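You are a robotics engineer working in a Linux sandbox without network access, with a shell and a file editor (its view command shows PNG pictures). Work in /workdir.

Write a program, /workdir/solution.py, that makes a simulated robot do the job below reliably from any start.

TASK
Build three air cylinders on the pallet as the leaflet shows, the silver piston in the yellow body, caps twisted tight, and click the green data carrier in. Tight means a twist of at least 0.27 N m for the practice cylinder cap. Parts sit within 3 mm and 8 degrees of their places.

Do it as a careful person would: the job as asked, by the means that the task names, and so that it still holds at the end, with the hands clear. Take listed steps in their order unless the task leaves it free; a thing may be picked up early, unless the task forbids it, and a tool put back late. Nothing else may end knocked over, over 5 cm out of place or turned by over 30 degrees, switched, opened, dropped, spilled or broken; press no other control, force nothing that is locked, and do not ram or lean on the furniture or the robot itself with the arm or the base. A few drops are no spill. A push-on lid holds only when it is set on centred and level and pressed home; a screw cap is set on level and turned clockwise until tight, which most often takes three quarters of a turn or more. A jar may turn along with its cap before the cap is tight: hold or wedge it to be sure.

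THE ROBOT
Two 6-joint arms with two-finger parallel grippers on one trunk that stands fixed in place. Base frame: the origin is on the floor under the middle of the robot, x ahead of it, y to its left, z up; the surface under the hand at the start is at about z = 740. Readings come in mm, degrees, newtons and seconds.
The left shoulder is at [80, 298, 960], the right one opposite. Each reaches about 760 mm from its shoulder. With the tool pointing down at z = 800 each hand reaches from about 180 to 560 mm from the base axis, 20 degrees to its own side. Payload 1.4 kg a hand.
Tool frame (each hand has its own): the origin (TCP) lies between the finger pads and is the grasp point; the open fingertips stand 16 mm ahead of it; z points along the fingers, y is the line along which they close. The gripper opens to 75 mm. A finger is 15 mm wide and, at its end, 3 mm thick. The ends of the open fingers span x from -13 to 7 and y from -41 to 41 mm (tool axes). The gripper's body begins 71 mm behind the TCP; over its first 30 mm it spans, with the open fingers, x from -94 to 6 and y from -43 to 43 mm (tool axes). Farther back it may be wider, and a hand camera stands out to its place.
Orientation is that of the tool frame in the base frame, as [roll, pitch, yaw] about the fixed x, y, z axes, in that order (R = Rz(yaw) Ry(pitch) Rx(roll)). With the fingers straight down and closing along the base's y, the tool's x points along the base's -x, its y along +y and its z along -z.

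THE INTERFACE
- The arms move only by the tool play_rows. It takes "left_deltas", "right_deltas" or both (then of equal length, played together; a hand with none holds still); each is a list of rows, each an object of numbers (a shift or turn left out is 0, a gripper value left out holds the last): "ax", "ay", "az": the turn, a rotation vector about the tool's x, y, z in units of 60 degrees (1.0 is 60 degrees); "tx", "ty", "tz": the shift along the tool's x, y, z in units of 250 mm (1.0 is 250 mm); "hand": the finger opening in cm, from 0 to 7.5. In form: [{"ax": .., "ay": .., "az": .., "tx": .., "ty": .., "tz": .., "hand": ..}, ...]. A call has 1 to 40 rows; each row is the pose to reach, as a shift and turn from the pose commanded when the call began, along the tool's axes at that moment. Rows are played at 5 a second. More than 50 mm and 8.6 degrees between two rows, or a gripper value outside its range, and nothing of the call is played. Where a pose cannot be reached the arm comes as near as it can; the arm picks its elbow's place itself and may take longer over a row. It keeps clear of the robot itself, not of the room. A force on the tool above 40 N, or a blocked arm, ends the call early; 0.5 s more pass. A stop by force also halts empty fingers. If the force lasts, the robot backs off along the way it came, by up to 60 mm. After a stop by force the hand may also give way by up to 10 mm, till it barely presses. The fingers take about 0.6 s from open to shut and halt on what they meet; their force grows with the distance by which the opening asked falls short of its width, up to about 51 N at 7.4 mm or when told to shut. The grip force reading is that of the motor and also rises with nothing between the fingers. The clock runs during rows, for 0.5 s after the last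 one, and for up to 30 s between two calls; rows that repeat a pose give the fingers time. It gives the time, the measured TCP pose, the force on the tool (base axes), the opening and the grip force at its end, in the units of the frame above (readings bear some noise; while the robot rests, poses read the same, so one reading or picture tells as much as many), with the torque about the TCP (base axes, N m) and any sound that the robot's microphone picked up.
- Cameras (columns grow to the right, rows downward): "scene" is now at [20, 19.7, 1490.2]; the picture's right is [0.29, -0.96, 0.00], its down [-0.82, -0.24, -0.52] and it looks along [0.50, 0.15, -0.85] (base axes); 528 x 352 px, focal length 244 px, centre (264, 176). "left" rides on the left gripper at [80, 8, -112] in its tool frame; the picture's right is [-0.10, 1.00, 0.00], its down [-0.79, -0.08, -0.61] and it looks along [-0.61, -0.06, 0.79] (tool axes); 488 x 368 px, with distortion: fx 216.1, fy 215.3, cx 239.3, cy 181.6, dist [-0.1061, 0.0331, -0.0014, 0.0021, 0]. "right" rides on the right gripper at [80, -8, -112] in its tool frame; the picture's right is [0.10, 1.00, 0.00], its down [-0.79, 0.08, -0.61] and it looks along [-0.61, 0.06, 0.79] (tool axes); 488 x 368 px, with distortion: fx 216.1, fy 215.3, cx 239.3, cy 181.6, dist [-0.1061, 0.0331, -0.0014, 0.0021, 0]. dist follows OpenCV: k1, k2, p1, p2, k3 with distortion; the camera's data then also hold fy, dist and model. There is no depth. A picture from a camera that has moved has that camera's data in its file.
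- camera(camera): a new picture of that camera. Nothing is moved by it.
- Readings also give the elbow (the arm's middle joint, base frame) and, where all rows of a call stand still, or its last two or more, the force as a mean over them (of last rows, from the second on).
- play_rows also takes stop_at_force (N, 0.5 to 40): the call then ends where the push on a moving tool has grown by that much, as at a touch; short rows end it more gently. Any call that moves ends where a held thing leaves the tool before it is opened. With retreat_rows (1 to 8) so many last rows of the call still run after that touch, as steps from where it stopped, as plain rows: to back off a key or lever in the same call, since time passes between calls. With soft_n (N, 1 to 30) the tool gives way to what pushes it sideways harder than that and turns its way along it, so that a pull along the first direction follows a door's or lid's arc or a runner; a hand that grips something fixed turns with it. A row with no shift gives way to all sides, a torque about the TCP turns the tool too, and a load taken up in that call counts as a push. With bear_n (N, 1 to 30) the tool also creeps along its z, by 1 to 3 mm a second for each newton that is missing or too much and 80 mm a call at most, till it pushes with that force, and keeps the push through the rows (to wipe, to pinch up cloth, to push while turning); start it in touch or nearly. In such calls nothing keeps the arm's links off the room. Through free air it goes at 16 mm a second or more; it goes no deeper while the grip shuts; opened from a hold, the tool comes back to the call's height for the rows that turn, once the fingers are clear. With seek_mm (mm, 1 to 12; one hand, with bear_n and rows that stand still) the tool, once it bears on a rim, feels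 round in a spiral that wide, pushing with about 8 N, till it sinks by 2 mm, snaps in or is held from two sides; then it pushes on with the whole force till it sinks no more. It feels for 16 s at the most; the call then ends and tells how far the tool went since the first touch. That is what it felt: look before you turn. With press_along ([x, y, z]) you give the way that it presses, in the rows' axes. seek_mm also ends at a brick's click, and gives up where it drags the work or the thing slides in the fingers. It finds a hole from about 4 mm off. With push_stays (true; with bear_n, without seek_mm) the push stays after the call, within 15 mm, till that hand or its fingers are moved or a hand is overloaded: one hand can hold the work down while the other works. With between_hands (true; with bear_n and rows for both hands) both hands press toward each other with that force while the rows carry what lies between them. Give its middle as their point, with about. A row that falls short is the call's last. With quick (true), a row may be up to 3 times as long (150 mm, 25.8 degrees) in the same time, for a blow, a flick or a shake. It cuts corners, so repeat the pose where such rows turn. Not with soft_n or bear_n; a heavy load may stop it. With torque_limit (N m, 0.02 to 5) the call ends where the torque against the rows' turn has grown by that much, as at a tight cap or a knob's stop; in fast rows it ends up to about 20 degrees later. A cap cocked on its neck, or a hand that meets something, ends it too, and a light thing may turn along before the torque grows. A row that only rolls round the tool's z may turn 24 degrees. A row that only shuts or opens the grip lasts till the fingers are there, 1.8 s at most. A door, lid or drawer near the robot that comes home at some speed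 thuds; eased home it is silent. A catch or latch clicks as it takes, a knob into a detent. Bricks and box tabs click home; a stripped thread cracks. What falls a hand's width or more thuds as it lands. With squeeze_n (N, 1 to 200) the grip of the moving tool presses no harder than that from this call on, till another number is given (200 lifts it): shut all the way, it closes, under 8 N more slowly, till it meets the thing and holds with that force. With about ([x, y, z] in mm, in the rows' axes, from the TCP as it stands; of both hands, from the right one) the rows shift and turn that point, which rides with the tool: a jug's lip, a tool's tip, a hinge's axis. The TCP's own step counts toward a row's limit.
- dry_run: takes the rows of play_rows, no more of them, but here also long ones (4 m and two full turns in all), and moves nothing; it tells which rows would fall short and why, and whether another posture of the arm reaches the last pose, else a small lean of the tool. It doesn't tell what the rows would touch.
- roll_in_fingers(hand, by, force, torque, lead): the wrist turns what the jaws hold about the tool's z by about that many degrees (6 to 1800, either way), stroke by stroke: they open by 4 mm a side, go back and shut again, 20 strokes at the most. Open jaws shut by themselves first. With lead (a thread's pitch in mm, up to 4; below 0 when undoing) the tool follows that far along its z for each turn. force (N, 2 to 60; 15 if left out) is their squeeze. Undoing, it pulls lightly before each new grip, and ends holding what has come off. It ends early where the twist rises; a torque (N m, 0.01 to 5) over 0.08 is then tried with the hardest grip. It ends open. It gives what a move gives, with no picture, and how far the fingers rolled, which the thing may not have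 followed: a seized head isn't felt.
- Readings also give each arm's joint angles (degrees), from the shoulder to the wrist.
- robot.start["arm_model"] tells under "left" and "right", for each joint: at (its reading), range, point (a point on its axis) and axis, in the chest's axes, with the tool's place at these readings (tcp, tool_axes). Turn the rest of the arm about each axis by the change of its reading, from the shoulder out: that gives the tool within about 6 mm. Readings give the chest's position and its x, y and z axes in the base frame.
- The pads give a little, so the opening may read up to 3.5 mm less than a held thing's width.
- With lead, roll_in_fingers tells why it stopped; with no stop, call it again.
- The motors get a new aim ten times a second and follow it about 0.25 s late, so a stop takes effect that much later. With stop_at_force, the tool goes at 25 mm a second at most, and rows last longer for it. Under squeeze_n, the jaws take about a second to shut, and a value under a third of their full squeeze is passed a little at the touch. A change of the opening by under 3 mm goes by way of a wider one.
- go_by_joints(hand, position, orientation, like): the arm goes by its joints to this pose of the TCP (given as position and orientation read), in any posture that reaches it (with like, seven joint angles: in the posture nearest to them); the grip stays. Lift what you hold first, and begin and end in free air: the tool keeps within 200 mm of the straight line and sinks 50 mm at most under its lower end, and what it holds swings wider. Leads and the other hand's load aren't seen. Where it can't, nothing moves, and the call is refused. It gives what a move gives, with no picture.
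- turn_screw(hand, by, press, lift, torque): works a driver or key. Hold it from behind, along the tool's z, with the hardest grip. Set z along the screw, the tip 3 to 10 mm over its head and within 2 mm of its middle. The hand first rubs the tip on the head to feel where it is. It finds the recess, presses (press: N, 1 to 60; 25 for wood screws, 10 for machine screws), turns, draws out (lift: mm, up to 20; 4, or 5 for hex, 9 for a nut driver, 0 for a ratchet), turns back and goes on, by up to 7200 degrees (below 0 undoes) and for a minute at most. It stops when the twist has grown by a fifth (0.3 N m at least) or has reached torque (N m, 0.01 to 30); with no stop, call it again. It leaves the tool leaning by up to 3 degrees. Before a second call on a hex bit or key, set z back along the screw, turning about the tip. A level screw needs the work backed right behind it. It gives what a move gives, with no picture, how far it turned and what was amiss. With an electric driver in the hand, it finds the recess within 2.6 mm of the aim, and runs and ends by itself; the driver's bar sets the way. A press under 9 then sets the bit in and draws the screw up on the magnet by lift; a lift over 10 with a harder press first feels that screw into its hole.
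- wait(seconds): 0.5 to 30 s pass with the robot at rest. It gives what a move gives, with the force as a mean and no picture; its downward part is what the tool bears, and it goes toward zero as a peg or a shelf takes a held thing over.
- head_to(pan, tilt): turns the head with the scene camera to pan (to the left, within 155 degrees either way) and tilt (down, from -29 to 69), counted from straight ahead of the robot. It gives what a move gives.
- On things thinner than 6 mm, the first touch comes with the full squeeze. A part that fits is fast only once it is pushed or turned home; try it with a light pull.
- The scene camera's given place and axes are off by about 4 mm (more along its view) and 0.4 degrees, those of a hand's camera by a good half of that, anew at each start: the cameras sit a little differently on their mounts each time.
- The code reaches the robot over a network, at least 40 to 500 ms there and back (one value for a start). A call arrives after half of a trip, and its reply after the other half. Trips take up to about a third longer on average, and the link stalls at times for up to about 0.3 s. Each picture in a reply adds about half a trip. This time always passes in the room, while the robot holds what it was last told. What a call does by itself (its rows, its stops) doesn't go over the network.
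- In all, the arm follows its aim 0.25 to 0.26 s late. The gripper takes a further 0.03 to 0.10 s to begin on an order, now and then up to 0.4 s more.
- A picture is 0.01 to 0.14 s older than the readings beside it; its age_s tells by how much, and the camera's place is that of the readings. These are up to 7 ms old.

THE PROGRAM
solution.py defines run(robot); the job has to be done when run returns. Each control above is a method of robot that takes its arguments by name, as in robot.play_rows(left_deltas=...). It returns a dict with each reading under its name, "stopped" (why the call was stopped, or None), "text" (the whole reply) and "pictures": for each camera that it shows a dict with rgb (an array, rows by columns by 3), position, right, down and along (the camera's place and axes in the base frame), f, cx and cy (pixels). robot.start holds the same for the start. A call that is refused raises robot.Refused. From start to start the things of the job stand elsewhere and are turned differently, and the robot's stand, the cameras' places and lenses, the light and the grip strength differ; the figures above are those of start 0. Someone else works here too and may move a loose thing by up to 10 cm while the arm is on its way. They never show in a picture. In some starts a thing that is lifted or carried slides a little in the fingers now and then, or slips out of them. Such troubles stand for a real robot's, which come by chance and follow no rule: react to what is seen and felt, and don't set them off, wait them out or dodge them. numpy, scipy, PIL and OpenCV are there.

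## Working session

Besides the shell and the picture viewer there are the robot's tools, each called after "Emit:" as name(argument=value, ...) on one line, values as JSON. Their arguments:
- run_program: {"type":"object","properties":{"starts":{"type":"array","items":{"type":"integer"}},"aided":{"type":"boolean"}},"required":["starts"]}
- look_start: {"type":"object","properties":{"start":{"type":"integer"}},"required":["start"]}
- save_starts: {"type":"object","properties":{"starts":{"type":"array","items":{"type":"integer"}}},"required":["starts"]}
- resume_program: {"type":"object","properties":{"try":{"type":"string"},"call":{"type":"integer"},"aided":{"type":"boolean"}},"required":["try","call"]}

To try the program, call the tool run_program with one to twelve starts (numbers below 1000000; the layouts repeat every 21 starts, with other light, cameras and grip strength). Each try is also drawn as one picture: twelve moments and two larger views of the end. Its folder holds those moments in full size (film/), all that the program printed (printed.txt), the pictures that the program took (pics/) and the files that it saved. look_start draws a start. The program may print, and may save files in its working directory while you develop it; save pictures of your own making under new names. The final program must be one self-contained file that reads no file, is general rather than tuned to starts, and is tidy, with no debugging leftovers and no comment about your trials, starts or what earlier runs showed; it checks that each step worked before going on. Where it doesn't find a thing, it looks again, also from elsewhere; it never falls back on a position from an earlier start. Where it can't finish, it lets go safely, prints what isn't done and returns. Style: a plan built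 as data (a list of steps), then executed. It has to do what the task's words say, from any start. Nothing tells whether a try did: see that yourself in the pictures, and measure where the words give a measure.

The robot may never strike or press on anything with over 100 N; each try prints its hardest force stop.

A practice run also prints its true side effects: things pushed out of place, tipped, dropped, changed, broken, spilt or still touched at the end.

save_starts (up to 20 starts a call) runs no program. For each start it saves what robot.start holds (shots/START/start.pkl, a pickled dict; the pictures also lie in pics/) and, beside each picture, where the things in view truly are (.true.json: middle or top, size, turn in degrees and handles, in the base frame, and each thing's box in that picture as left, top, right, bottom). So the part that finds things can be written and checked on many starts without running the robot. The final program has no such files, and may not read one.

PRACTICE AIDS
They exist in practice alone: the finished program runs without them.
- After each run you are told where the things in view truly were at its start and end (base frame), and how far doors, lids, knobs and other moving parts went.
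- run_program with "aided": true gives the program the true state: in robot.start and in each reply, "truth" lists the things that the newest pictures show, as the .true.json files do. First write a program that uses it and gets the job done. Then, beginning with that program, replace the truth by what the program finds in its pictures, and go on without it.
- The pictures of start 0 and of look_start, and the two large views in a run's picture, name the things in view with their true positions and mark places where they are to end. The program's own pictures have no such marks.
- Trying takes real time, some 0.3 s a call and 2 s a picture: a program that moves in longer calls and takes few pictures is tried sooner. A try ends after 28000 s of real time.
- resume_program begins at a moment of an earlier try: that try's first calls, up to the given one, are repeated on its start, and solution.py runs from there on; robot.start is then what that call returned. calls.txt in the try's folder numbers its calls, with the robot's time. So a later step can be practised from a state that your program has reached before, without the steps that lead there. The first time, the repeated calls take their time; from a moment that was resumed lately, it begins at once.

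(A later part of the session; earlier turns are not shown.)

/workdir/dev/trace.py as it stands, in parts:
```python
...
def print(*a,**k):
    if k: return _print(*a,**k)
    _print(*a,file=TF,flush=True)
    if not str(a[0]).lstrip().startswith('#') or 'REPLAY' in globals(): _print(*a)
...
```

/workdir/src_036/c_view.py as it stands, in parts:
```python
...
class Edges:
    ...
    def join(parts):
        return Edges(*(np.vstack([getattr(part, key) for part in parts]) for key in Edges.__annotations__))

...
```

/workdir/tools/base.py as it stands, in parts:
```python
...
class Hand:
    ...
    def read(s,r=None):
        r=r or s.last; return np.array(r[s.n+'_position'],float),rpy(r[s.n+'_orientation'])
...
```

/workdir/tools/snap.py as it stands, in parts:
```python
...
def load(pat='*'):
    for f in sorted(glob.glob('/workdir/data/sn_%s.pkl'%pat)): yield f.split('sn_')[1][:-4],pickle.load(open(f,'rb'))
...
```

```bash
cd /workdir && for s in 99; do awk '/tighten red/{f=1} f' runs/036_start$s/trace.txt | cut -c1-210 | head -70; done
```

```text
#769 tighten red cpu 105
  #775 take red cylinder [534.6   4.1 779.4] l yaw-32 tilt25 c-27.9 lean 0
  #790   held [ 8.4 -0.3 34.5] w 46.9 none true [538.0, 4.0] z[804.0, 835.0] tilt 0 yaw 100.0 est-true [-4.8  1.6  0.5]
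  #813 handed over [9.9 0.1 8.1] 46.6
  #823 from above [ 0.5  0.8 31.4] 61.9 true [374.0, 66.0] z[854.0, 916.0] tilt 35 yaw 97.0 est-true [-4.4  3.1  0. ]
tighten red - the left arm stopped in row 2 (left hand): the held thing left the tool; the commanded pose is now the measured one
#829 tighten red cpu 110
  #852 from above [-0.8  1.2 31.6] 61.9 true [371.0, 57.0] z[881.0, 942.0] tilt 34 yaw 96.0 est-true [-4.6  1.8 -0.2]
tighten red - the left arm stopped in row 1 (left hand): the held thing left the tool; the commanded pose is now the measured one
#856 tighten red cpu 111
  #862 from above [ 0.5  1.3 31.4] 61.9 true [372.0, 54.0] z[880.0, 940.0] tilt 33 yaw 96.0 est-true [-4.5  2.7  0.5]
  #871 twist 0.22 0.12 0.05 0.08 0.29 0.34 0.45 1.07 w 46.5 free 79 True
  #883 from above [ 1.1 -0.9 21.1] 61.6 true [370.0, 53.0] z[875.0, 937.0] tilt 35 yaw 95.0 est-true [-4.6  1.7  0.3]
  #893 carry_to left yaw -32 tilt 23
  #901   sink red cylinder at rim [0.5 0.1] from 6.8 to [-0.6  0.1 -3.3] err [ 0.  -0.2 -0.3]
  #906   seated true [540.0, 3.0] z[762.0, 792.0] tilt 0 yaw 100.0 est-true [-5.   1.6  0. ]
#906 tighten yellow cpu 113
  #912 take yellow cylinder [532.3  78.3 779.4] l yaw-40 tilt20 c-28.7 lean 0
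  #930   held [ 9.4  0.  35. ] w 46.8 none true [534.0, 76.0] z[803.0, 833.0] tilt 1 yaw -35.0 est-true [-4.7  2.4  0.5]
  #950 handed over [10.9 -0.   7.6] 46.6
  #963 from above [-0.   0.7 31. ] 61.8 true [379.0, 65.0] z[860.0, 917.0] tilt 34 yaw -33.0 est-true [-3.9  2.8 -0.4]
  #974 twist 0.07 0.07 0.06 0.10 0.11 0.25 0.24 0.38 0.38 0.97 w 46.4 free 87 True
  #990 from above [ 1.   0.  18.8] 62.4 true [380.0, 63.0] z[853.0, 910.0] tilt 36 yaw -33.0 est-true [-4.8  1.9 -0.1]
  #1001 carry_to left yaw -40 tilt 19
  #1019   sink yellow cylinder at rim [-0.5  0. ] from 6.4 to [-1.  -0.2 -3.1] err [ 0.5  0.3 -0.7]
  #1024   seated true [537.0, 77.0] z[762.0, 792.0] tilt 0 yaw -35.0 est-true [-4.5  1.3  0.1]
#1024 tighten white cpu 121
  #1030 take white cylinder [529.8 152.  779.4] l yaw-17 tilt15 c-29.7 lean 0
  #1046   held [ 6.7  0.  37.5] w 46.8 q0.67 n45 s1 [-0.2 -0.   0.4] true [532.0, 151.0] z[801.0, 832.0] tilt 1 yaw -152.0 est-true [-5.   1.3  0.5]
  #1069 handed over [8.8 0.1 7. ] 46.6
  #1086 from above [ 0.3 -0.5 31.9] 61.8 true [371.0, 65.0] z[858.0, 920.0] tilt 35 yaw 180.0 est-true [-4.7  3.   0.1]
tighten white - the left arm stopped in row 2 (left hand): the held thing left the tool; the commanded pose is now the measured one
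#1092 tighten white cpu 125
  #1107 from above [-0.  -0.3 31.8] 62.4 true [365.0, 52.0] z[881.0, 943.0] tilt 35 yaw 179.0 est-true [-4.2  2.3  0.1]
  #1121 from above [-1.  -0.7 31.1] 62.4 true [367.0, 49.0] z[880.0, 942.0] tilt 34 yaw 178.0 est-true [-4.3  2.4  0.1]
  #1131 twist 0.18 0.04 0.08 0.17 0.25 0.35 0.43 0.34 1.39 w 46.2 free 95 True
  #1143 from above [ 1.7  0.7 20.1] 62.2 true [366.0, 44.0] z[873.0, 936.0] tilt 37 yaw 176.0 est-true [-4.3  2.1 -0.6]
  #1153 carry_to left yaw -17 tilt 14
  #1163   sink white cylinder at rim [ 0.3 -0.7] from 6.7 to [-0.4 -0.3 -1.6] err [ 1.   0.6 -1.4]
  #1168   seated true [535.0, 150.0] z[762.0, 792.0] tilt 0 yaw -155.0 est-true [-4.7  2.   0. ]
#1168 click_carrier cpu 128
  #1174 take carrier [438.3  41.1 750. ] l yaw-34 tilt10 c0.0 ASIDE lean 0
  #1190   held [ 3.   0.  29.6] w 18.6 none true [442.0, 39.0] z[805.0, 824.0] tilt 0 yaw -81.0 est-true [-5.3  2.5  0.8]
  #1203 set aside carrier [347.2   2.4 750. ]
  #1206 take carrier [347.4   2.6 750. ] l yaw-46 tilt25 c-24.0 lean 0
  #1223   held [ 8.6 -0.  28. ] w 18.6 none true [353.0, 1.0] z[808.0, 828.0] tilt 0 yaw -93.0 est-true [-5.   1.4  0.3]
  #1229 carry_to left yaw -8 tilt 25
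  #1265   sink carrier at rim [-0.6 -0.1] from 3.7 to [ 0.2 -0.2  4. ] err [-0.5 -0.4  0.6]
  #1267 heard snap
  #1272   seated true [590.0, 78.0] z[762.0, 782.0] tilt 0 yaw -55.0 est-true [-4.8  1.8  0.1]
calls 1277 pictures 241 cpu 135
```

```bash
cd /workdir && cat > tmp/v1.py <<'E'
import pickle,sys,glob,numpy as np
NM={'practice pallet':'pallet','practice cylinder cap':'cap','data carrier':'carrier','practice spring':'spring'}
for d in sorted(glob.glob('runs/%s_start*'%sys.argv[1]),key=lambda d:int(d.split('start')[1])):
    L=pickle.load(open(d+'/log.pkl','rb')); last={}
    for i,l in enumerate(L):
        if l[0]=='camera':
            for t in l[2].get('truth',[]):
                last[t.get('id') or (t['name'],)]=t
    if d.endswith('99'): print(list(last.values())[0])
    break
E
python tmp/v1.py 036; for s in 99 100 101 102 103 104 105 106 107 108 109 110; do echo == $s; grep -E "twist|bore.*False" runs/036_start$s/trace.txt | cut -c1-130; tail -4 runs/036_start$s/trace.txt | grep -E "seated|heard" | cut -c1-120; done
```

```text
{'name': 'practice pallet', 'centre': [552.0, 77.0, 754.0], 'size': [220.0, 120.0, 28.0], 'yaw': 92.0, 'tilt': 0, 'foot_top_z': [740.0, 768.0]}
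== 99
  #871 twist 0.22 0.12 0.05 0.08 0.29 0.34 0.45 1.07 w 46.5 free 79 True
  #974 twist 0.07 0.07 0.06 0.10 0.11 0.25 0.24 0.38 0.38 0.97 w 46.4 free 87 True
  #1131 twist 0.18 0.04 0.08 0.17 0.25 0.35 0.43 0.34 1.39 w 46.2 free 95 True
  #1267 heard snap
  #1272   seated true [590.0, 78.0] z[762.0, 782.0] tilt 0 yaw -55.0 est-true [-4.8  1.8  0.1]
== 100
  #815 twist 0.11 0.05 0.14 0.10 0.11 0.23 0.42 0.76 w 46.7 free 79 True
  #930 twist 0.09 0.02 0.04 0.04 0.06 0.14 0.22 0.32 0.38 1.08 w 46.5 free 95 True
  #1036 twist 0.07 0.06 0.03 0.08 0.17 0.08 0.09 0.18 0.28 0.39 0.36 w 46.5 free 103 False
  #1051 twist 1.32 w 46.5 free 0 True
  #1125 heard snap
  #1130   seated true [440.0, -3.0] z[762.0, 782.0] tilt 0 yaw -177.0 est-true [ 2.1 -1.1  0. ]
== 101
  #912 twist 0.05 0.08 0.04 0.15 0.14 0.28 0.38 0.82 w 46.5 free 79 True
  #1014 twist 0.08 0.04 0.05 0.06 0.24 0.32 0.42 0.90 w 46.8 free 79 True
  #1121 twist 0.10 0.12 0.07 0.11 0.26 0.23 0.33 0.92 w 46.5 free 87 True
  #1227 heard snap
  #1232   seated true [460.0, 77.0] z[762.0, 782.0] tilt 1 yaw -171.0 est-true [-0.2  3.7  0.1]
== 102
  #826 twist 0.06 0.10 0.06 0.06 0.05 0.32 0.29 0.45 0.74 w 46.6 free 87 True
  #940 twist 0.01 0.06 0.05 0.11 0.10 0.10 0.29 0.29 0.47 0.71 w 46.6 free 95 True
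  #1049 twist 0.09 0.03 0.05 0.12 0.16 0.34 0.33 0.83 w 46.6 free 87 True
  #1177 heard snap
  #1182   seated true [446.0, 139.0] z[762.0, 782.0] tilt 1 yaw 4.0 est-true [-1.  -2.6  0. ]
== 103
  #877 twist 0.05 0.04 -0.01 0.06 0.11 0.30 0.39 0.84 w 46.8 free 79 True
  #980 twist 0.08 0.08 0.10 0.06 0.19 0.21 0.44 0.72 w 46.4 free 79 True
  #1110 twist -0.01 0.01 0.06 0.06 0.15 0.29 0.35 0.73 w 46.4 free 87 True
  #1195 heard snap
  #1200   seated true [500.0, 88.0] z[762.0, 782.0] tilt 0 yaw -24.0 est-true [ 8.8 -0.2  0. ]
== 104
  #908 twist 0.04 0.08 0.10 0.09 0.16 0.08 0.35 0.29 0.46 0.84 w 46.4 free 95 True
  #1014 twist 0.04 0.09 0.05 0.20 0.06 0.20 0.35 0.44 0.30 0.96 w 46.7 free 103 True
  #1119 twist 0.07 0.05 0.05 0.06 0.15 0.28 0.37 0.68 w 46.4 free 79 True
  #1248 heard snap
  #1253   seated true [500.0, 137.0] z[762.0, 782.0] tilt 0 yaw 58.0 est-true [-5.1  2.2  0. ]
== 105
  #844 twist 0.07 0.04 0.09 0.09 0.05 0.11 0.23 0.33 0.47 1.01 w 46.5 free 95 True
  #942 twist 0.14 0.10 0.18 0.04 0.20 0.29 0.29 0.92 w 46.5 free 87 True
  #1072 twist 0.16 0.15 0.10 0.07 0.05 0.07 0.20 0.37 0.49 1.19 w 46.7 free 87 True
  #1152 heard snap
  #1157   seated true [452.0, 135.0] z[762.0, 782.0] tilt 0 yaw 179.0 est-true [-4.4  3.8  0. ]
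== 106
  #927 twist 0.17 0.10 0.02 0.07 0.08 0.07 0.27 0.25 0.35 1.12 w 46.3 free 103 True
  #1031 twist 0.02 0.04 0.06 0.08 0.24 0.31 0.38 0.89 w 46.4 free 79 True
  #1143 twist 0.04 0.06 0.06 0.06 0.29 0.36 0.37 0.71 w 46.6 free 71 True
  #1270 heard snap
  #1275   seated true [471.0, 129.0] z[762.0, 782.0] tilt 0 yaw -136.0 est-true [3.5 3.9 0. ]
== 107
  #843 twist 0.03 0.09 0.04 0.14 0.23 0.23 0.35 0.79 w 46.3 free 79 True
  #945 twist 0.03 0.11 0.14 0.17 0.15 0.36 0.40 0.86 w 46.3 free 71 True
  #1056 twist 0.07 0.06 0.03 0.10 0.24 0.28 0.38 0.84 w 46.3 free 79 True
  #1137 heard snap
  #1142   seated true [444.0, 27.0] z[762.0, 782.0] tilt 0 yaw 36.0 est-true [ 3.2 -1.4  0. ]
== 108
  #817 twist 0.06 0.05 0.05 0.02 0.23 0.21 0.42 0.94 w 46.6 free 79 True
  #922 twist 0.04 0.05 0.06 0.04 0.17 0.23 0.36 0.86 w 46.6 free 79 True
  #1026 twist 0.05 -0.00 0.06 0.05 0.17 0.09 0.30 0.36 0.39 0.95 w 46.3 free 87 True
  #1129 heard snap
  #1134   seated true [455.0, 73.0] z[762.0, 782.0] tilt 1 yaw -87.0 est-true [-2.1  5.9  0.1]
== 109
  #927 twist 0.09 0.11 0.03 0.08 0.17 0.28 0.27 0.77 w 46.4 free 87 True
  #1047 twist 0.04 0.03 0.17 0.03 0.06 0.07 0.33 0.23 0.33 1.33 w 46.2 free 103 True
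  #1148 twist 0.10 0.07 0.11 0.16 0.16 0.32 0.32 0.90 w 46.6 free 87 True
  #1225 heard snap
  #1230   seated true [454.0, 122.0] z[762.0, 782.0] tilt 1 yaw 159.0 est-true [-6.2  3.6  0. ]
== 110
  #867 twist 0.11 0.12 0.08 0.19 0.18 0.24 0.40 0.88 w 46.7 free 79 True
  #976 twist 0.05 0.09 0.07 0.05 0.24 0.34 0.31 0.80 w 46.2 free 87 True
  #1085 twist 0.06 0.20 0.20 0.05 0.16 0.11 0.18 0.21 0.30 0.74 w 46.7 free 103 True
  #1160 heard snap
  #1165   seated true [465.0, 44.0] z[762.0, 782.0] tilt 1 yaw 12.0 est-true [-7.9  3.6  0. ]
```

View /workdir/runs/036_start107/film.png

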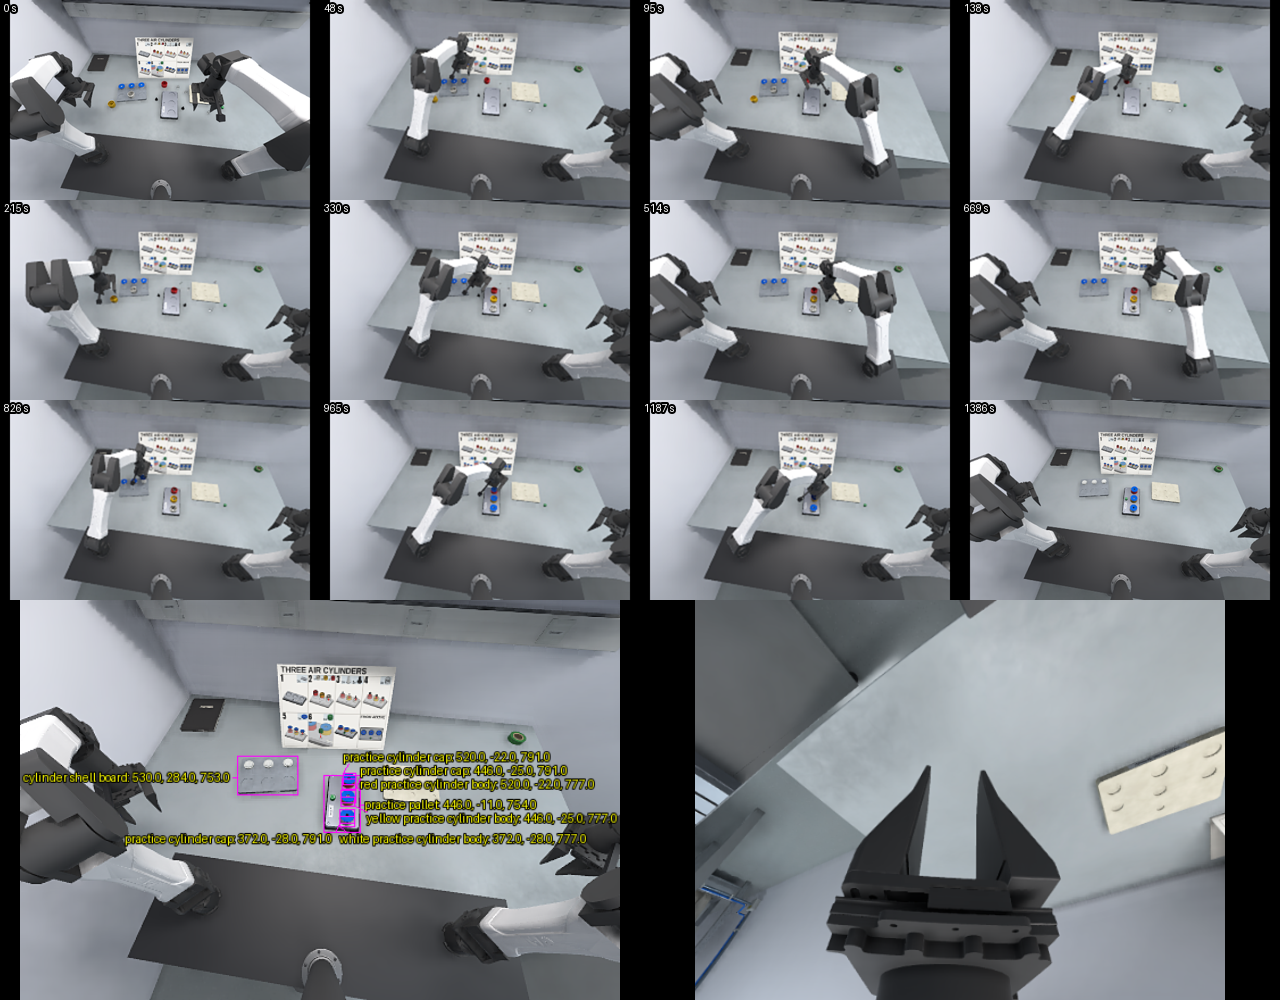

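```bash
cd /workdir && cat > tmp/v2.py <<'E'
import pickle,sys,glob,numpy as np
np.set_printoptions(precision=2,suppress=True,linewidth=200)
L=pickle.load(open(glob.glob('runs/%s*'%sys.argv[1])[0]+'/log.pkl','rb'))
for a,b in eval(sys.argv[2]):
    print('--')
    for i in range(a,b):
        n,k,r=L[i]
        if n in('camera',): 
            print(i,n,[(t['name'][-8:],t['centre'],t['tilt'],t['yaw']) for t in r.get('truth',[]) if t['centre'][2]>830]); continue
        if isinstance(r,tuple): print(i,r); continue
        s='left' if 'left_deltas' in k else 'right' if 'right_deltas' in k else 'left'
        rows=k.get(s+'_deltas',[])
        print(i,n,s,len(rows),rows and rows[-1].get('hand'),'t%.1f'%r['time'],'w',r['left_gripper_width'],r['right_gripper_width'],'gf',r['left_gripper_force'],'F',r[s+'_contact_force'],'M',r[s+'_moment'],(r['stopped'] or '')[:60])
E
python tmp/v2.py 036_start99 "[(819,829),(850,857),(860,874),(1084,1092),(1105,1112),(1119,1133)]" | cut -c1-230
```

```text
--
819 camera [('der body', [374.0, 66.0, 885.0], 35, 97.0), ('e piston', [375.0, 68.0, 886.0], 35, 158.0), ('nder cap', [378.0, 74.0, 896.0], 35, -143.0), (' leaflet', [755.0, 48.0, 873.0], 0, -85.0)]
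820 play_rows left 4 None t1258.9 w 61.9 46.6 gf 0.0 F [-7.9, 1.7, -0.4] M [-0.01, 0.0, 0.03] 
821 play_rows left 4 None t1260.5 w 61.9 46.6 gf 0.1 F [-6.6, 1.4, 1.2] M [-0.01, -0.01, -0.02] 
822 wait left 0 [] t1261.8 w 61.9 46.6 gf 0.0 F [-6.2, 1.3, 0.7] M [-0.03, -0.01, 0.02] 
823 camera [('der body', [374.0, 66.0, 885.0], 35, 97.0), ('e piston', [375.0, 68.0, 886.0], 35, 158.0), ('nder cap', [378.0, 74.0, 896.0], 35, -143.0), (' leaflet', [755.0, 48.0, 873.0], 0, -85.0)]
824 play_rows left 2 3.9 t1264.1 w 39.0 46.6 gf 0.1 F [1.2, -0.1, -1.3] M [-0.02, 0.0, 0.01] stopped in row 2 (left hand): the held thing left the tool; 
825 play_rows left 2 5.3 t1265.5 w 52.9 46.6 gf 0.1 F [-0.5, 0.2, 0.4] M [-0.02, 0.01, -0.01] 
826 play_rows left 5 None t1267.3 w 52.9 46.6 gf 0.1 F [-10.4, 0.6, -1.2] M [-0.06, -0.12, 0.06] 
827 go_by_joints left 0 [] t1268.4 w 52.9 46.6 gf 0.1 F [-4.2, 0.4, -1.7] M [-0.06, -0.03, 0.01] 
828 play_rows right 2 None t1269.7 w 52.9 46.6 gf 0.0 F [-1.8, 0.8, -5.4] M [0.11, -0.1, -0.13] 
--
850 play_rows left 4 None t1300.5 w 61.9 46.6 gf 0.0 F [-7.7, 3.1, 0.3] M [0.06, 0.1, -0.02] 
851 play_rows left 4 None t1302.1 w 61.9 46.6 gf 0.0 F [-5.0, 0.5, -0.2] M [-0.03, -0.02, 0.0] 
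852 play_rows left 4 None t1303.7 w 61.9 46.6 gf 0.1 F [-5.0, 0.9, -0.4] M [-0.05, -0.03, 0.0] 
853 play_rows left 2 3.9 t1305.1 w 39.0 46.6 gf 0.1 F [0.1, 0.3, 0.7] M [-0.02, 0.0, 0.0] stopped in row 1 (left hand): the held thing left the tool; 
854 play_rows left 2 5.3 t1306.6 w 52.9 46.6 gf 0.2 F [0.8, -0.1, 0.2] M [0.02, -0.01, -0.01] 
855 play_rows left 5 None t1308.4 w 52.9 46.6 gf 0.1 F [-12.0, 0.7, -2.1] M [-0.07, -0.06, 0.09] 
856 go_by_joints left 0 [] t1309.5 w 52.9 46.6 gf 0.1 F [-0.1, -0.4, 0.1] M [-0.02, 0.02, 0.0] 
--
860 play_rows left 4 None t1314.5 w 61.9 46.6 gf 0.2 F [11.1, -1.5, -0.1] M [-0.09, 0.13, -0.08] 
861 wait left 0 [] t1315.8 w 61.9 46.6 gf 0.0 F [10.9, -2.2, 1.2] M [-0.07, 0.06, -0.06] 
862 camera [('der body', [372.0, 54.0, 910.0], 33, 96.0), ('e piston', [373.0, 56.0, 912.0], 33, 158.0), ('nder cap', [376.0, 61.0, 922.0], 33, -144.0), (' leaflet', [755.0, 48.0, 873.0], 0, -85.0)]
863 play_rows left 2 3.9 t1318.4 w 46.5 46.6 gf 57.7 F [4.3, -0.2, 0.1] M [-0.09, 0.07, -0.03] 
864 play_rows left 3 None t1319.9 w 46.5 46.6 gf 57.8 F [-7.8, 4.0, -0.4] M [0.09, 0.16, 0.14] 
865 play_rows left 4 None t1321.6 w 46.5 46.6 gf 57.6 F [-9.1, 4.7, 0.1] M [-0.06, 0.03, 0.15] 
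866 play_rows left 5 None t1323.4 w 46.5 46.6 gf 57.9 F [3.3, 1.2, -1.1] M [-0.12, 0.0, 0.1] 
867 play_rows left 2 None t1324.6 w 46.5 46.6 gf 57.4 F [0.8, 0.0, -2.1] M [-0.04, -0.14, 0.19] 
868 play_rows left 3 None t1326.2 w 46.5 46.6 gf 57.5 F [11.7, -3.8, 2.7] M [0.08, 0.29, 0.15] 
869 play_rows left 2 None t1327.5 w 46.5 46.6 gf 57.7 F [11.0, -4.1, 1.0] M [0.08, 0.03, 0.36] 
870 play_rows left 3 None t1328.9 w 46.5 46.6 gf 57.5 F [10.8, -3.7, 1.8] M [0.11, 0.21, 0.38] 
871 play_rows left 2 None t1330.2 w 46.5 46.6 gf 57.3 F [13.1, -5.9, 1.5] M [0.2, 0.55, 0.9] 
872 play_rows left 2 None t1331.5 w 46.6 46.6 gf 57.9 F [-2.6, 0.9, 0.2] M [-0.07, 0.12, 0.04] 
873 play_rows left 2 6.2 t1332.9 w 61.6 46.6 gf 0.1 F [-0.4, 0.0, -1.0] M [-0.04, 0.0, -0.01] 
--
1084 play_rows left 4 None t1645.4 w 61.8 46.6 gf 0.1 F [-5.0, 1.0, 1.7] M [0.03, 0.0, -0.02] 
1085 play_rows left 4 None t1647.1 w 61.8 46.6 gf 0.1 F [-3.9, -0.1, 2.1] M [0.0, 0.05, 0.01] 
1086 play_rows left 4 None t1648.8 w 61.8 46.6 gf 0.1 F [-5.2, 0.5, 0.4] M [0.0, -0.01, 0.01] 
1087 play_rows left 2 3.9 t1650.7 w 39.4 46.6 gf 0.0 F [0.2, 0.2, 0.8] M [-0.01, -0.01, -0.01] stopped in row 2 (left hand): the held thing left the tool; 
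1088 play_rows left 2 5.34 t1652.1 w 53.4 46.6 gf 0.1 F [0.6, 0.4, 0.7] M [-0.01, 0.01, 0.02] 
1089 play_rows left 5 None t1654.0 w 53.4 46.6 gf 0.0 F [-11.2, 1.5, -2.1] M [-0.09, -0.07, 0.13] 
1090 go_by_joints left 0 [] t1655.0 w 53.4 46.6 gf 0.2 F [-2.2, 0.5, -1.0] M [-0.02, -0.05, -0.02] 
1091 play_rows right 2 None t1656.3 w 53.4 46.6 gf 0.0 F [-0.1, 0.1, -5.8] M [0.16, -0.07, -0.03] 
--
1105 play_rows left 4 None t1674.8 w 62.4 46.6 gf 0.2 F [-3.5, 1.5, 1.1] M [0.02, 0.0, 0.01] 
1106 wait left 0 [] t1676.2 w 62.4 46.6 gf 0.1 F [-3.0, 1.1, 1.6] M [0.0, 0.01, -0.01] 
1107 camera [('e piston', [366.0, 54.0, 914.0], 34, 179.0), ('der body', [365.0, 52.0, 912.0], 35, 179.0), ('nder cap', [369.0, 59.0, 924.0], 35, -123.0), (' leaflet', [755.0, 48.0, 873.0], 0, -85.0)]
1108 play_rows left 2 3.9 t1678.3 w 39.4 46.6 gf 0.2 F [-4.4, 1.5, 1.5] M [-0.07, 0.03, 0.02] 
1109 play_rows left 2 None t1679.6 w 39.4 46.6 gf 0.0 F [-1.5, 0.1, -2.0] M [-0.07, -0.03, 0.0] 
1110 play_rows left 2 6.2 t1681.0 w 62.4 46.6 gf 0.0 F [-0.1, -0.4, 0.0] M [-0.04, 0.04, 0.02] 
1111 play_rows left 3 None t1682.5 w 62.4 46.6 gf 0.1 F [-10.3, 0.2, -2.0] M [-0.11, -0.06, 0.08] 
--
1119 play_rows left 4 None t1692.9 w 62.4 46.6 gf 0.1 F [-6.3, 0.9, 0.8] M [0.01, 0.1, 0.02] 
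1120 wait left 0 [] t1694.2 w 62.4 46.6 gf 0.1 F [-6.4, 2.7, -0.3] M [0.01, 0.09, -0.02] 
1121 camera [('e piston', [368.0, 50.0, 913.0], 34, 180.0), ('der body', [367.0, 49.0, 911.0], 34, 178.0), ('nder cap', [371.0, 56.0, 923.0], 34, -122.0), (' leaflet', [755.0, 48.0, 873.0], 0, -85.0)]
1122 play_rows left 2 3.9 t1696.9 w 46.2 46.6 gf 56.4 F [-6.6, 1.5, 0.2] M [0.06, -0.05, -0.03] 
1123 play_rows left 3 None t1698.4 w 46.2 46.6 gf 56.4 F [-8.5, 2.9, 0.0] M [0.11, 0.02, 0.17] 
1124 play_rows left 6 None t1700.4 w 46.2 46.6 gf 56.3 F [-4.5, 1.9, -3.1] M [-0.02, -0.1, 0.11] 
1125 play_rows left 4 None t1702.0 w 46.2 46.6 gf 55.8 F [7.7, -2.4, 0.1] M [0.04, -0.03, 0.1] 
1126 play_rows left 2 None t1703.3 w 46.2 46.6 gf 56.5 F [12.2, -3.4, 0.7] M [-0.02, 0.06, 0.18] 
1127 play_rows left 3 None t1704.8 w 46.2 46.6 gf 56.1 F [11.1, -3.6, 2.1] M [0.08, 0.11, 0.21] 
1128 play_rows left 2 None t1706.0 w 46.2 46.6 gf 55.5 F [12.3, -5.0, 2.3] M [0.15, 0.06, 0.34] 
1129 play_rows left 3 None t1707.5 w 46.2 46.6 gf 55.7 F [11.6, -3.8, 1.9] M [0.31, 0.09, 0.36] 
1130 play_rows left 2 None t1708.8 w 46.2 46.6 gf 56.0 F [10.7, -4.4, 2.4] M [0.05, -0.17, 0.49] 
1131 play_rows left 3 None t1710.2 w 46.2 46.6 gf 56.1 F [12.3, -7.9, 2.1] M [0.38, 0.7, 1.14] 
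1132 play_rows left 3 None t1711.7 w 46.2 46.6 gf 56.7 F [-2.7, 0.7, 1.6] M [-0.05, 0.09, 0.06] 
```

```bash
cd /workdir && grep -B7 -A7 -E "rests on the rim" runs/036_start101/trace.txt | cut -c1-190; echo; grep -B12 -A12 "does not go into" runs/036_start104/trace.txt | cut -c1-190; echo; for s in 101 105 108 109; do grep -B3 "is not where" runs/036_start$s/trace.txt | cut -c1-190; done
```

```text
#714 set_cap yellow cpu 93
  #719 take cap [550.2 338.2 767.9] l yaw+4 tilt10 c-4.8 lean 0
  #733   held [ 0.6  0.  23.1] w 47.0 q0.85 n96 s0 [-0.2  0.2 -0. ] true [551.0, 335.0] z[806.0, 818.0] tilt 1 yaw -90.0 est-true [-1.  3. -1.]
  #739 carry_to left yaw -26 tilt 9
  #749   sink cap at rim [-0.4  0.3] from 8.0 to [-2.3  0.3 -4.6] err [ 0.1 -0.6 -1. ]
  #754 NOT tracked yellow body  none true [511.0, 79.0] z[762.0, 792.0] tilt 0 yaw -26.0 est-true [-0.1  3.5 -0.1]
  #754   seated true [510.0, 81.0] z[784.0, 803.0] tilt 6 yaw -121.0 est-true [-0.6  3.1  0. ]
set_cap yellow - the cap rests on the rim
#756 set_cap yellow cpu 97
  #759 take cap [509.4  84.2 792.9] l yaw-26 tilt15 c-29.4 lean 5
  #771   held [ 1.5 -0.  21.8] w 46.8 none true [512.0, 79.0] z[817.0, 829.0] tilt 0 yaw -123.0 est-true [-1.6  4.   1.1]
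  #774 carry_to left yaw -26 tilt 13
  #782   sink cap at rim [0.4 0.4] from 8.1 to [-0.3  0.6 -2.4] err [-1.2 -0.4  0.1]
  #787   seated true [511.0, 79.0] z[785.0, 797.0] tilt 0 yaw -122.0 est-true [-0.1  3.4 -0.1]
#787 set_cap white cpu 100

  #441   SLID spring [-1.6 -0.  -0.7] q0.71 n16 s5 [0.1 1.8 0.5] true [448.0, 64.0] z[824.0, 849.0] tilt 9 yaw -59.0 est-true [-4.6  2.2 -0.9]
  #441 carry_to left yaw -32 tilt 19
  #449   sink spring at rim [-1.3  0.3] from 12.4 to [-4.3  0.1 -8. ] err [-0.3  0.1 -0.7]
  #455   pinch 0.0
  #460   bore red body spring True rod 0.10 0.08 beside 0.45 el 42
#460 drop_in spring yellow cpu 64
  #467 take spring [ 526.4 -219.4  750. ] r yaw+85 tilt20 c1.2 lean 0
  #484   held [ 6.3 -0.  27.5] w 18.6 q0.91 n132 s0 [-0.2 -0.3 -0.4] true [531.0, -218.0] z[806.0, 827.0] tilt 0 yaw -156.0 est-true [-5.1 -2.2 -0.6]
  #490 carry_to right yaw 49 tilt 20
  #498   sink spring at rim [-0.7  0.6] from 12.1 to [1.2 0.8 4.8] err [-5.3  0.4 -1. ]
  #529   sink spring at rim [-2.5  0.1] from 8.7 to [-1.4  0.3  4.6] err [-3.8 -0.5 -0.5]
  #540   sink spring at rim [-3.6  0.2] from 10.2 to [-2.4  0.3  4.4] err [-4.4 -0.3 -0.9]
drop_in spring yellow - the spring does not go into the yellow body
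  #551   sink spring at rim [-150.4   -9.3] from -41.9 to [-177.5   -8.7  -48.5] err [-3.8 -0.   0.1]
  #554 set aside spring [333.  -0. 750.]
#554 drop_in spring yellow cpu 71
  #562 NOT tracked spring  none true [398.0, -208.0] z[740.0, 760.0] tilt 0 yaw 116.0 est-true [-4.   1.9  0. ]
  #562 take spring [336.4   2.6 750. ] l yaw-47 tilt5 c-29.9 lean 0
  #582   held [ 2.   0.  28.3] w 18.6 none true [343.0, 1.0] z[807.0, 828.0] tilt 1 yaw 167.0 est-true [-4.   1.8  0.4]
  #588 carry_to left yaw -23 tilt 5
  #599   sink spring at rim [-1.8 -0.2] from 10.6 to [-3.7 -0.4 -6.2] err [ 1.2 -0.   0.5]
  #604   pinch 0.0
  #609   bore yellow body spring True rod 0.56 0.34 beside 0.17 el 54
#609 drop_in spring white cpu 75
  #616 NOT tracked carrier  none true [526.0, -277.0] z[740.0, 759.0] tilt 0 yaw -15.0 est-true [-4.5  2.2  0. ]

#324 drop_in silver piston yellow cpu 53
  #332 take silver piston [ 540.2 -267.4  753.5] r yaw-86 tilt15 c0.2 lean 0
  #336 NOT tracked silver piston  q0.08 n52 s0 [ 0.2 -0.1 -0.1] true [454.0, -295.0] z[740.0, 768.0] tilt 0 yaw 63.0 est-true [86.1 27.6 -0.5]
drop_in silver piston yellow - the silver piston is not where it was
#88 set_body red cpu 25
  #95 take red body [551.2 536.5 755. ] l yaw+71 tilt25 c-2.5 lean 0
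  #99 NOT tracked red body  q0.01 n157 s0 [-0.   0.1  0. ] true [478.0, 551.0] z[740.0, 770.0] tilt 0 yaw -23.0 est-true [ 73.2 -14.5  -0. ]
set_body red - the red body is not where it was
--
  #534 NOT tracked spring  none true [584.0, 194.0] z[740.0, 760.0] tilt 0 yaw 44.0 est-true [-4.8  3.7  0. ]
  #534 take spring [364.2 217.3 750. ] l yaw-15 tilt5 c-4.9 lean 0
  #538 NOT tracked spring  q0.38 n40 s1 [-0.5 -0.3 -0.3] true [374.0, 209.0] z[740.0, 760.0] tilt 0 yaw -38.0 est-true [-9.8  8.3  0. ]
drop_in spring yellow - the spring is not where it was
  #229 NOT tracked silver piston  none true [635.0, -163.0] z[740.0, 768.0] tilt 0 yaw 60.0 est-true [-1.7  6.9 -0.5]
  #229 take black piston [ 401.6 -228.9  753.5] r yaw+12 tilt10 c0.0 ASIDE lean 0
  #233 NOT tracked black piston  q0.06 n44 s0 [-0.   0.2  0.2] true [444.0, -280.0] z[740.0, 768.0] tilt 0 yaw 72.0 est-true [-42.4  51.1  -0.5]
drop_in black piston red - the black piston is not where it was
  #665 NOT tracked spring  q0.05 n40 s0 [-0.2 -0.  -0.1] true [259.0, -167.0] z[740.0, 760.0] tilt 180 yaw -149.0 est-true [77.6 47.7  0. ]
  #665 take spring [ 336.6 -119.3  750. ] l yaw-57 tilt15 c-29.2 lean 0
  #672 NOT tracked spring  q0.03 n40 s0 [-0.3  0.2  0.1] true [259.0, -167.0] z[740.0, 760.0] tilt 180 yaw -149.0 est-true [77.6 47.7  0. ]
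drop_in spring white - the spring is not where it was
```

```bash
cd /workdir && for r in 033 034 035 036; do echo $r $(grep -h -B1 -E "twist .*free (0|15|35) |left the tool" runs/${r}_*/trace.txt | grep -E "twist|left the|from above" | cut -c1-75 | tr '\n' '|'); done | cut -c1-1500
python - <<'E'
import re,glob,ast
src=''.join(open(f).read() for f in sorted(glob.glob('src/*.py')))
t=ast.parse(src)
names=set()
for n in ast.walk(t):
    if isinstance(n,(ast.FunctionDef,ast.ClassDef)): names.add(n.name)
    if isinstance(n,ast.Name) and isinstance(n.ctx,ast.Store): names.add(n.id)
    if isinstance(n,ast.Attribute) and isinstance(n.ctx,ast.Store): names.add(n.attr)
    if isinstance(n,ast.alias): names.add(n.asname or n.name)
print('once:',[n for n in names if len(re.findall(r'\b'+n+r'\b',src))==1])
for f in ast.walk(t):
    if isinstance(f,ast.FunctionDef):
        st={n.id for n in ast.walk(f) if isinstance(n,ast.Name) and isinstance(n.ctx,ast.Store)}|{a.arg for a in f.args.args}
        ld={n.id for n in ast.walk(f) if isinstance(n,ast.Name) and isinstance(n.ctx,ast.Load)}
        u=st-ld-{'_','self'}
        if u: print('unused',f.name,u)
for f in sorted(glob.glob('src/*.py')):
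    for i,l in enumerate(open(f)):
        if len(l)>126: print(f,i+1,len(l))
print(len(src.splitlines()))
E
```

```text
033
034 #2089 from above [-1.6 0.2 29. ] 62.3 true [383.0, 68.0] z[859.0, 913.0]| #2091 twist 0.93 w 46.3 free 0 True|tighten red - the left arm stopped in row 10 (left hand): the held thing le|
035
036 #1049 from above [ 0.9 0.1 30.5] 62.3 true [370.0, 67.0] z[854.0, 910.0]| #1051 twist 1.32 w 46.5 free 0 True| #823 from above [ 0.5 0.8 31.4] 61.9 true [374.0, 66.0] z[854.0, 916.0] |tighten red - the left arm stopped in row 2 (left hand): the held thing lef| #852 from above [-0.8 1.2 31.6] 61.9 true [371.0, 57.0] z[881.0, 942.0] |tighten red - the left arm stopped in row 1 (left hand): the held thing lef| #1086 from above [ 0.3 -0.5 31.9] 61.8 true [371.0, 65.0] z[858.0, 920.0]|tighten white - the left arm stopped in row 2 (left hand): the held thing l|
once: []
unused edges {'eye'}
unused edges {'eye'}
src/b_arm.py 182 135
src/b_arm.py 287 134
src/d_things.py 37 127
src/d_things.py 55 137
src/d_things.py 66 131
src/d_things.py 92 131
src/d_things.py 202 129
src/d_things.py 218 130
src/e_find.py 111 140
src/f_world.py 6 133
src/f_world.py 72 133
src/f_world.py 75 128
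src/f_world.py 81 144
src/f_world.py 184 128
src/f_world.py 199 133
src/f_world.py 232 132
src/f_world.py 264 135
src/g_ways.py 15 128
src/g_ways.py 115 132
src/g_ways.py 132 143
src/h_skills.py 130 129
src/h_skills.py 156 132
2237
```

```bash
cd /workdir && f=$(grep -l "#2089 from above" runs/034_*/trace.txt); echo $f; grep -B14 -A16 "#2089 from above" $f | cut -c1-170; grep -h "from above" runs/03[46]_*/trace.txt | awk -F'[][]' '{print $2}' | awk '$3>27{print $3}' | sort -n | uniq -c | tr '\n' ';'
```

```text
runs/034_start89/trace.txt
  #1896 survey [('carrier', (374, -70), 6.0), ('cap', (348, 23), 3.7)]
#1896 set_cap white cpu 290
  #1901 take cap [347.7  23.2 746. ] r yaw+48 tilt15 c-1.4 lean 0
  #1921   held [ 3.2 -0.  22.7] w 46.6 q0.56 n37 s0 [-0.2  0.   0. ] true [354.0, 20.0] z[801.0, 813.0] tilt 1 yaw -132.0 est-true [-9.3  0.4 -0.4]
  #1928 carry_to right yaw 31 tilt 14
  #1954   sink cap at rim [-0.2  0.5] from 6.5 to [0.  0.8 0.7] err [ 0.9 -0.5 -1.5]
  #1959   seated true [518.0, -29.0] z[785.0, 797.0] tilt 0 yaw -153.0 est-true [-9.7 -0.5  0.1]
#1959 tighten red cpu 295
  #1967 take red cylinder [504.7 118.8 779.7] l yaw-22 tilt10 c-29.1 lean 0
  #1994   held [ 2.8 -0.3 35.2] w 46.8 q0.73 n55 s1 [0.1 0.3 0.3] true [511.0, 121.0] z[802.0, 833.0] tilt 1 yaw -9.0 est-true [-10.2  -0.4   1.3]
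  #2016 handed over [ 8.8 -0.   7.7] 46.7
  #2036 from above [-0.9 -0.1 31.6] 61.8 true [384.0, 69.0] z[864.0, 917.0] tilt 34 yaw -28.0 est-true [-9.4  0.4  1.5]
  #2051 from above [-1.1  0.9 30.5] 61.8 true [383.0, 69.0] z[862.0, 915.0] tilt 35 yaw -28.0 est-true [-10.1   1.2   1.5]
  #2063 twist 0.12 0.12 0.21 0.12 0.24 0.20 0.03 0.17 0.17 0.37 0.42 w 46.3 free 103 False
  #2089 from above [-1.6  0.2 29. ] 62.3 true [383.0, 68.0] z[859.0, 913.0] tilt 35 yaw -28.0 est-true [-9.7  0.1  0.2]
  #2091 twist 0.93 w 46.3 free 0 True
  #2100 from above [-0.8  2.  19.3] 62.3 true [385.0, 65.0] z[859.0, 914.0] tilt 36 yaw -31.0 est-true [-10.1   0.6  -0.2]
  #2111 carry_to left yaw -22 tilt 10
  #2122   sink red cylinder at rim [ 0. -0.] from 8.1 to [-1.   0.1 -5. ] err [-0.3  0.4  0.1]
  #2127   seated true [515.0, 119.0] z[762.0, 792.0] tilt 0 yaw -14.0 est-true [-10.   -0.3  -0. ]
#2127 tighten yellow cpu 306
  #2133 take yellow cylinder [506.4  44.7 779.7] l yaw-30 tilt20 c-29.3 lean 0
  #2147   held [ 7.2 -0.1 35.2] w 46.9 q0.72 n13 s1 [ 0.1  0.1 -0.4] true [514.0, 47.0] z[802.0, 832.0] tilt 1 yaw 24.0 est-true [-10.7   0.2   1. ]
  #2168 handed over [ 9.3 -0.   7.4] 46.7
  #2177 from above [-0.3  0.1 31.6] 61.9 true [385.0, 68.0] z[861.0, 924.0] tilt 34 yaw 8.0 est-true [-9.6  0.5  0.4]
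  #2186 twist 0.18 0.09 0.12 0.10 0.20 0.26 0.38 0.86 w 46.5 free 79 True
  #2198 from above [-0.1  2.4 20.3] 62.5 true [385.0, 67.0] z[858.0, 921.0] tilt 35 yaw 7.0 est-true [-10.1   0.1   0.8]
  #2209 carry_to left yaw -30 tilt 20
  #2228   sink yellow cylinder at rim [-0.3  0.1] from 7.3 to [-0.8  0.3 -1.5] err [-1.   0.1  0.2]
  #2233   seated true [516.0, 45.0] z[762.0, 792.0] tilt 0 yaw 23.0 est-true [-9.5 -0.5 -0. ]
#2233 tighten white cpu 316
      1 29.;      1 29.8;      2 30.3;      1 30.4;      2 30.5;      1 30.6;      1 30.7;      3 30.8;      4 30.9;      6 31.;      4 31.1;     10 31.2;      5 31.3;      5 31.4;      3 31.5;      5 31.6;      2 31.7;      6 31.8;      4 31.9;      2 32.;      1 32.1;      1 32.2;
```

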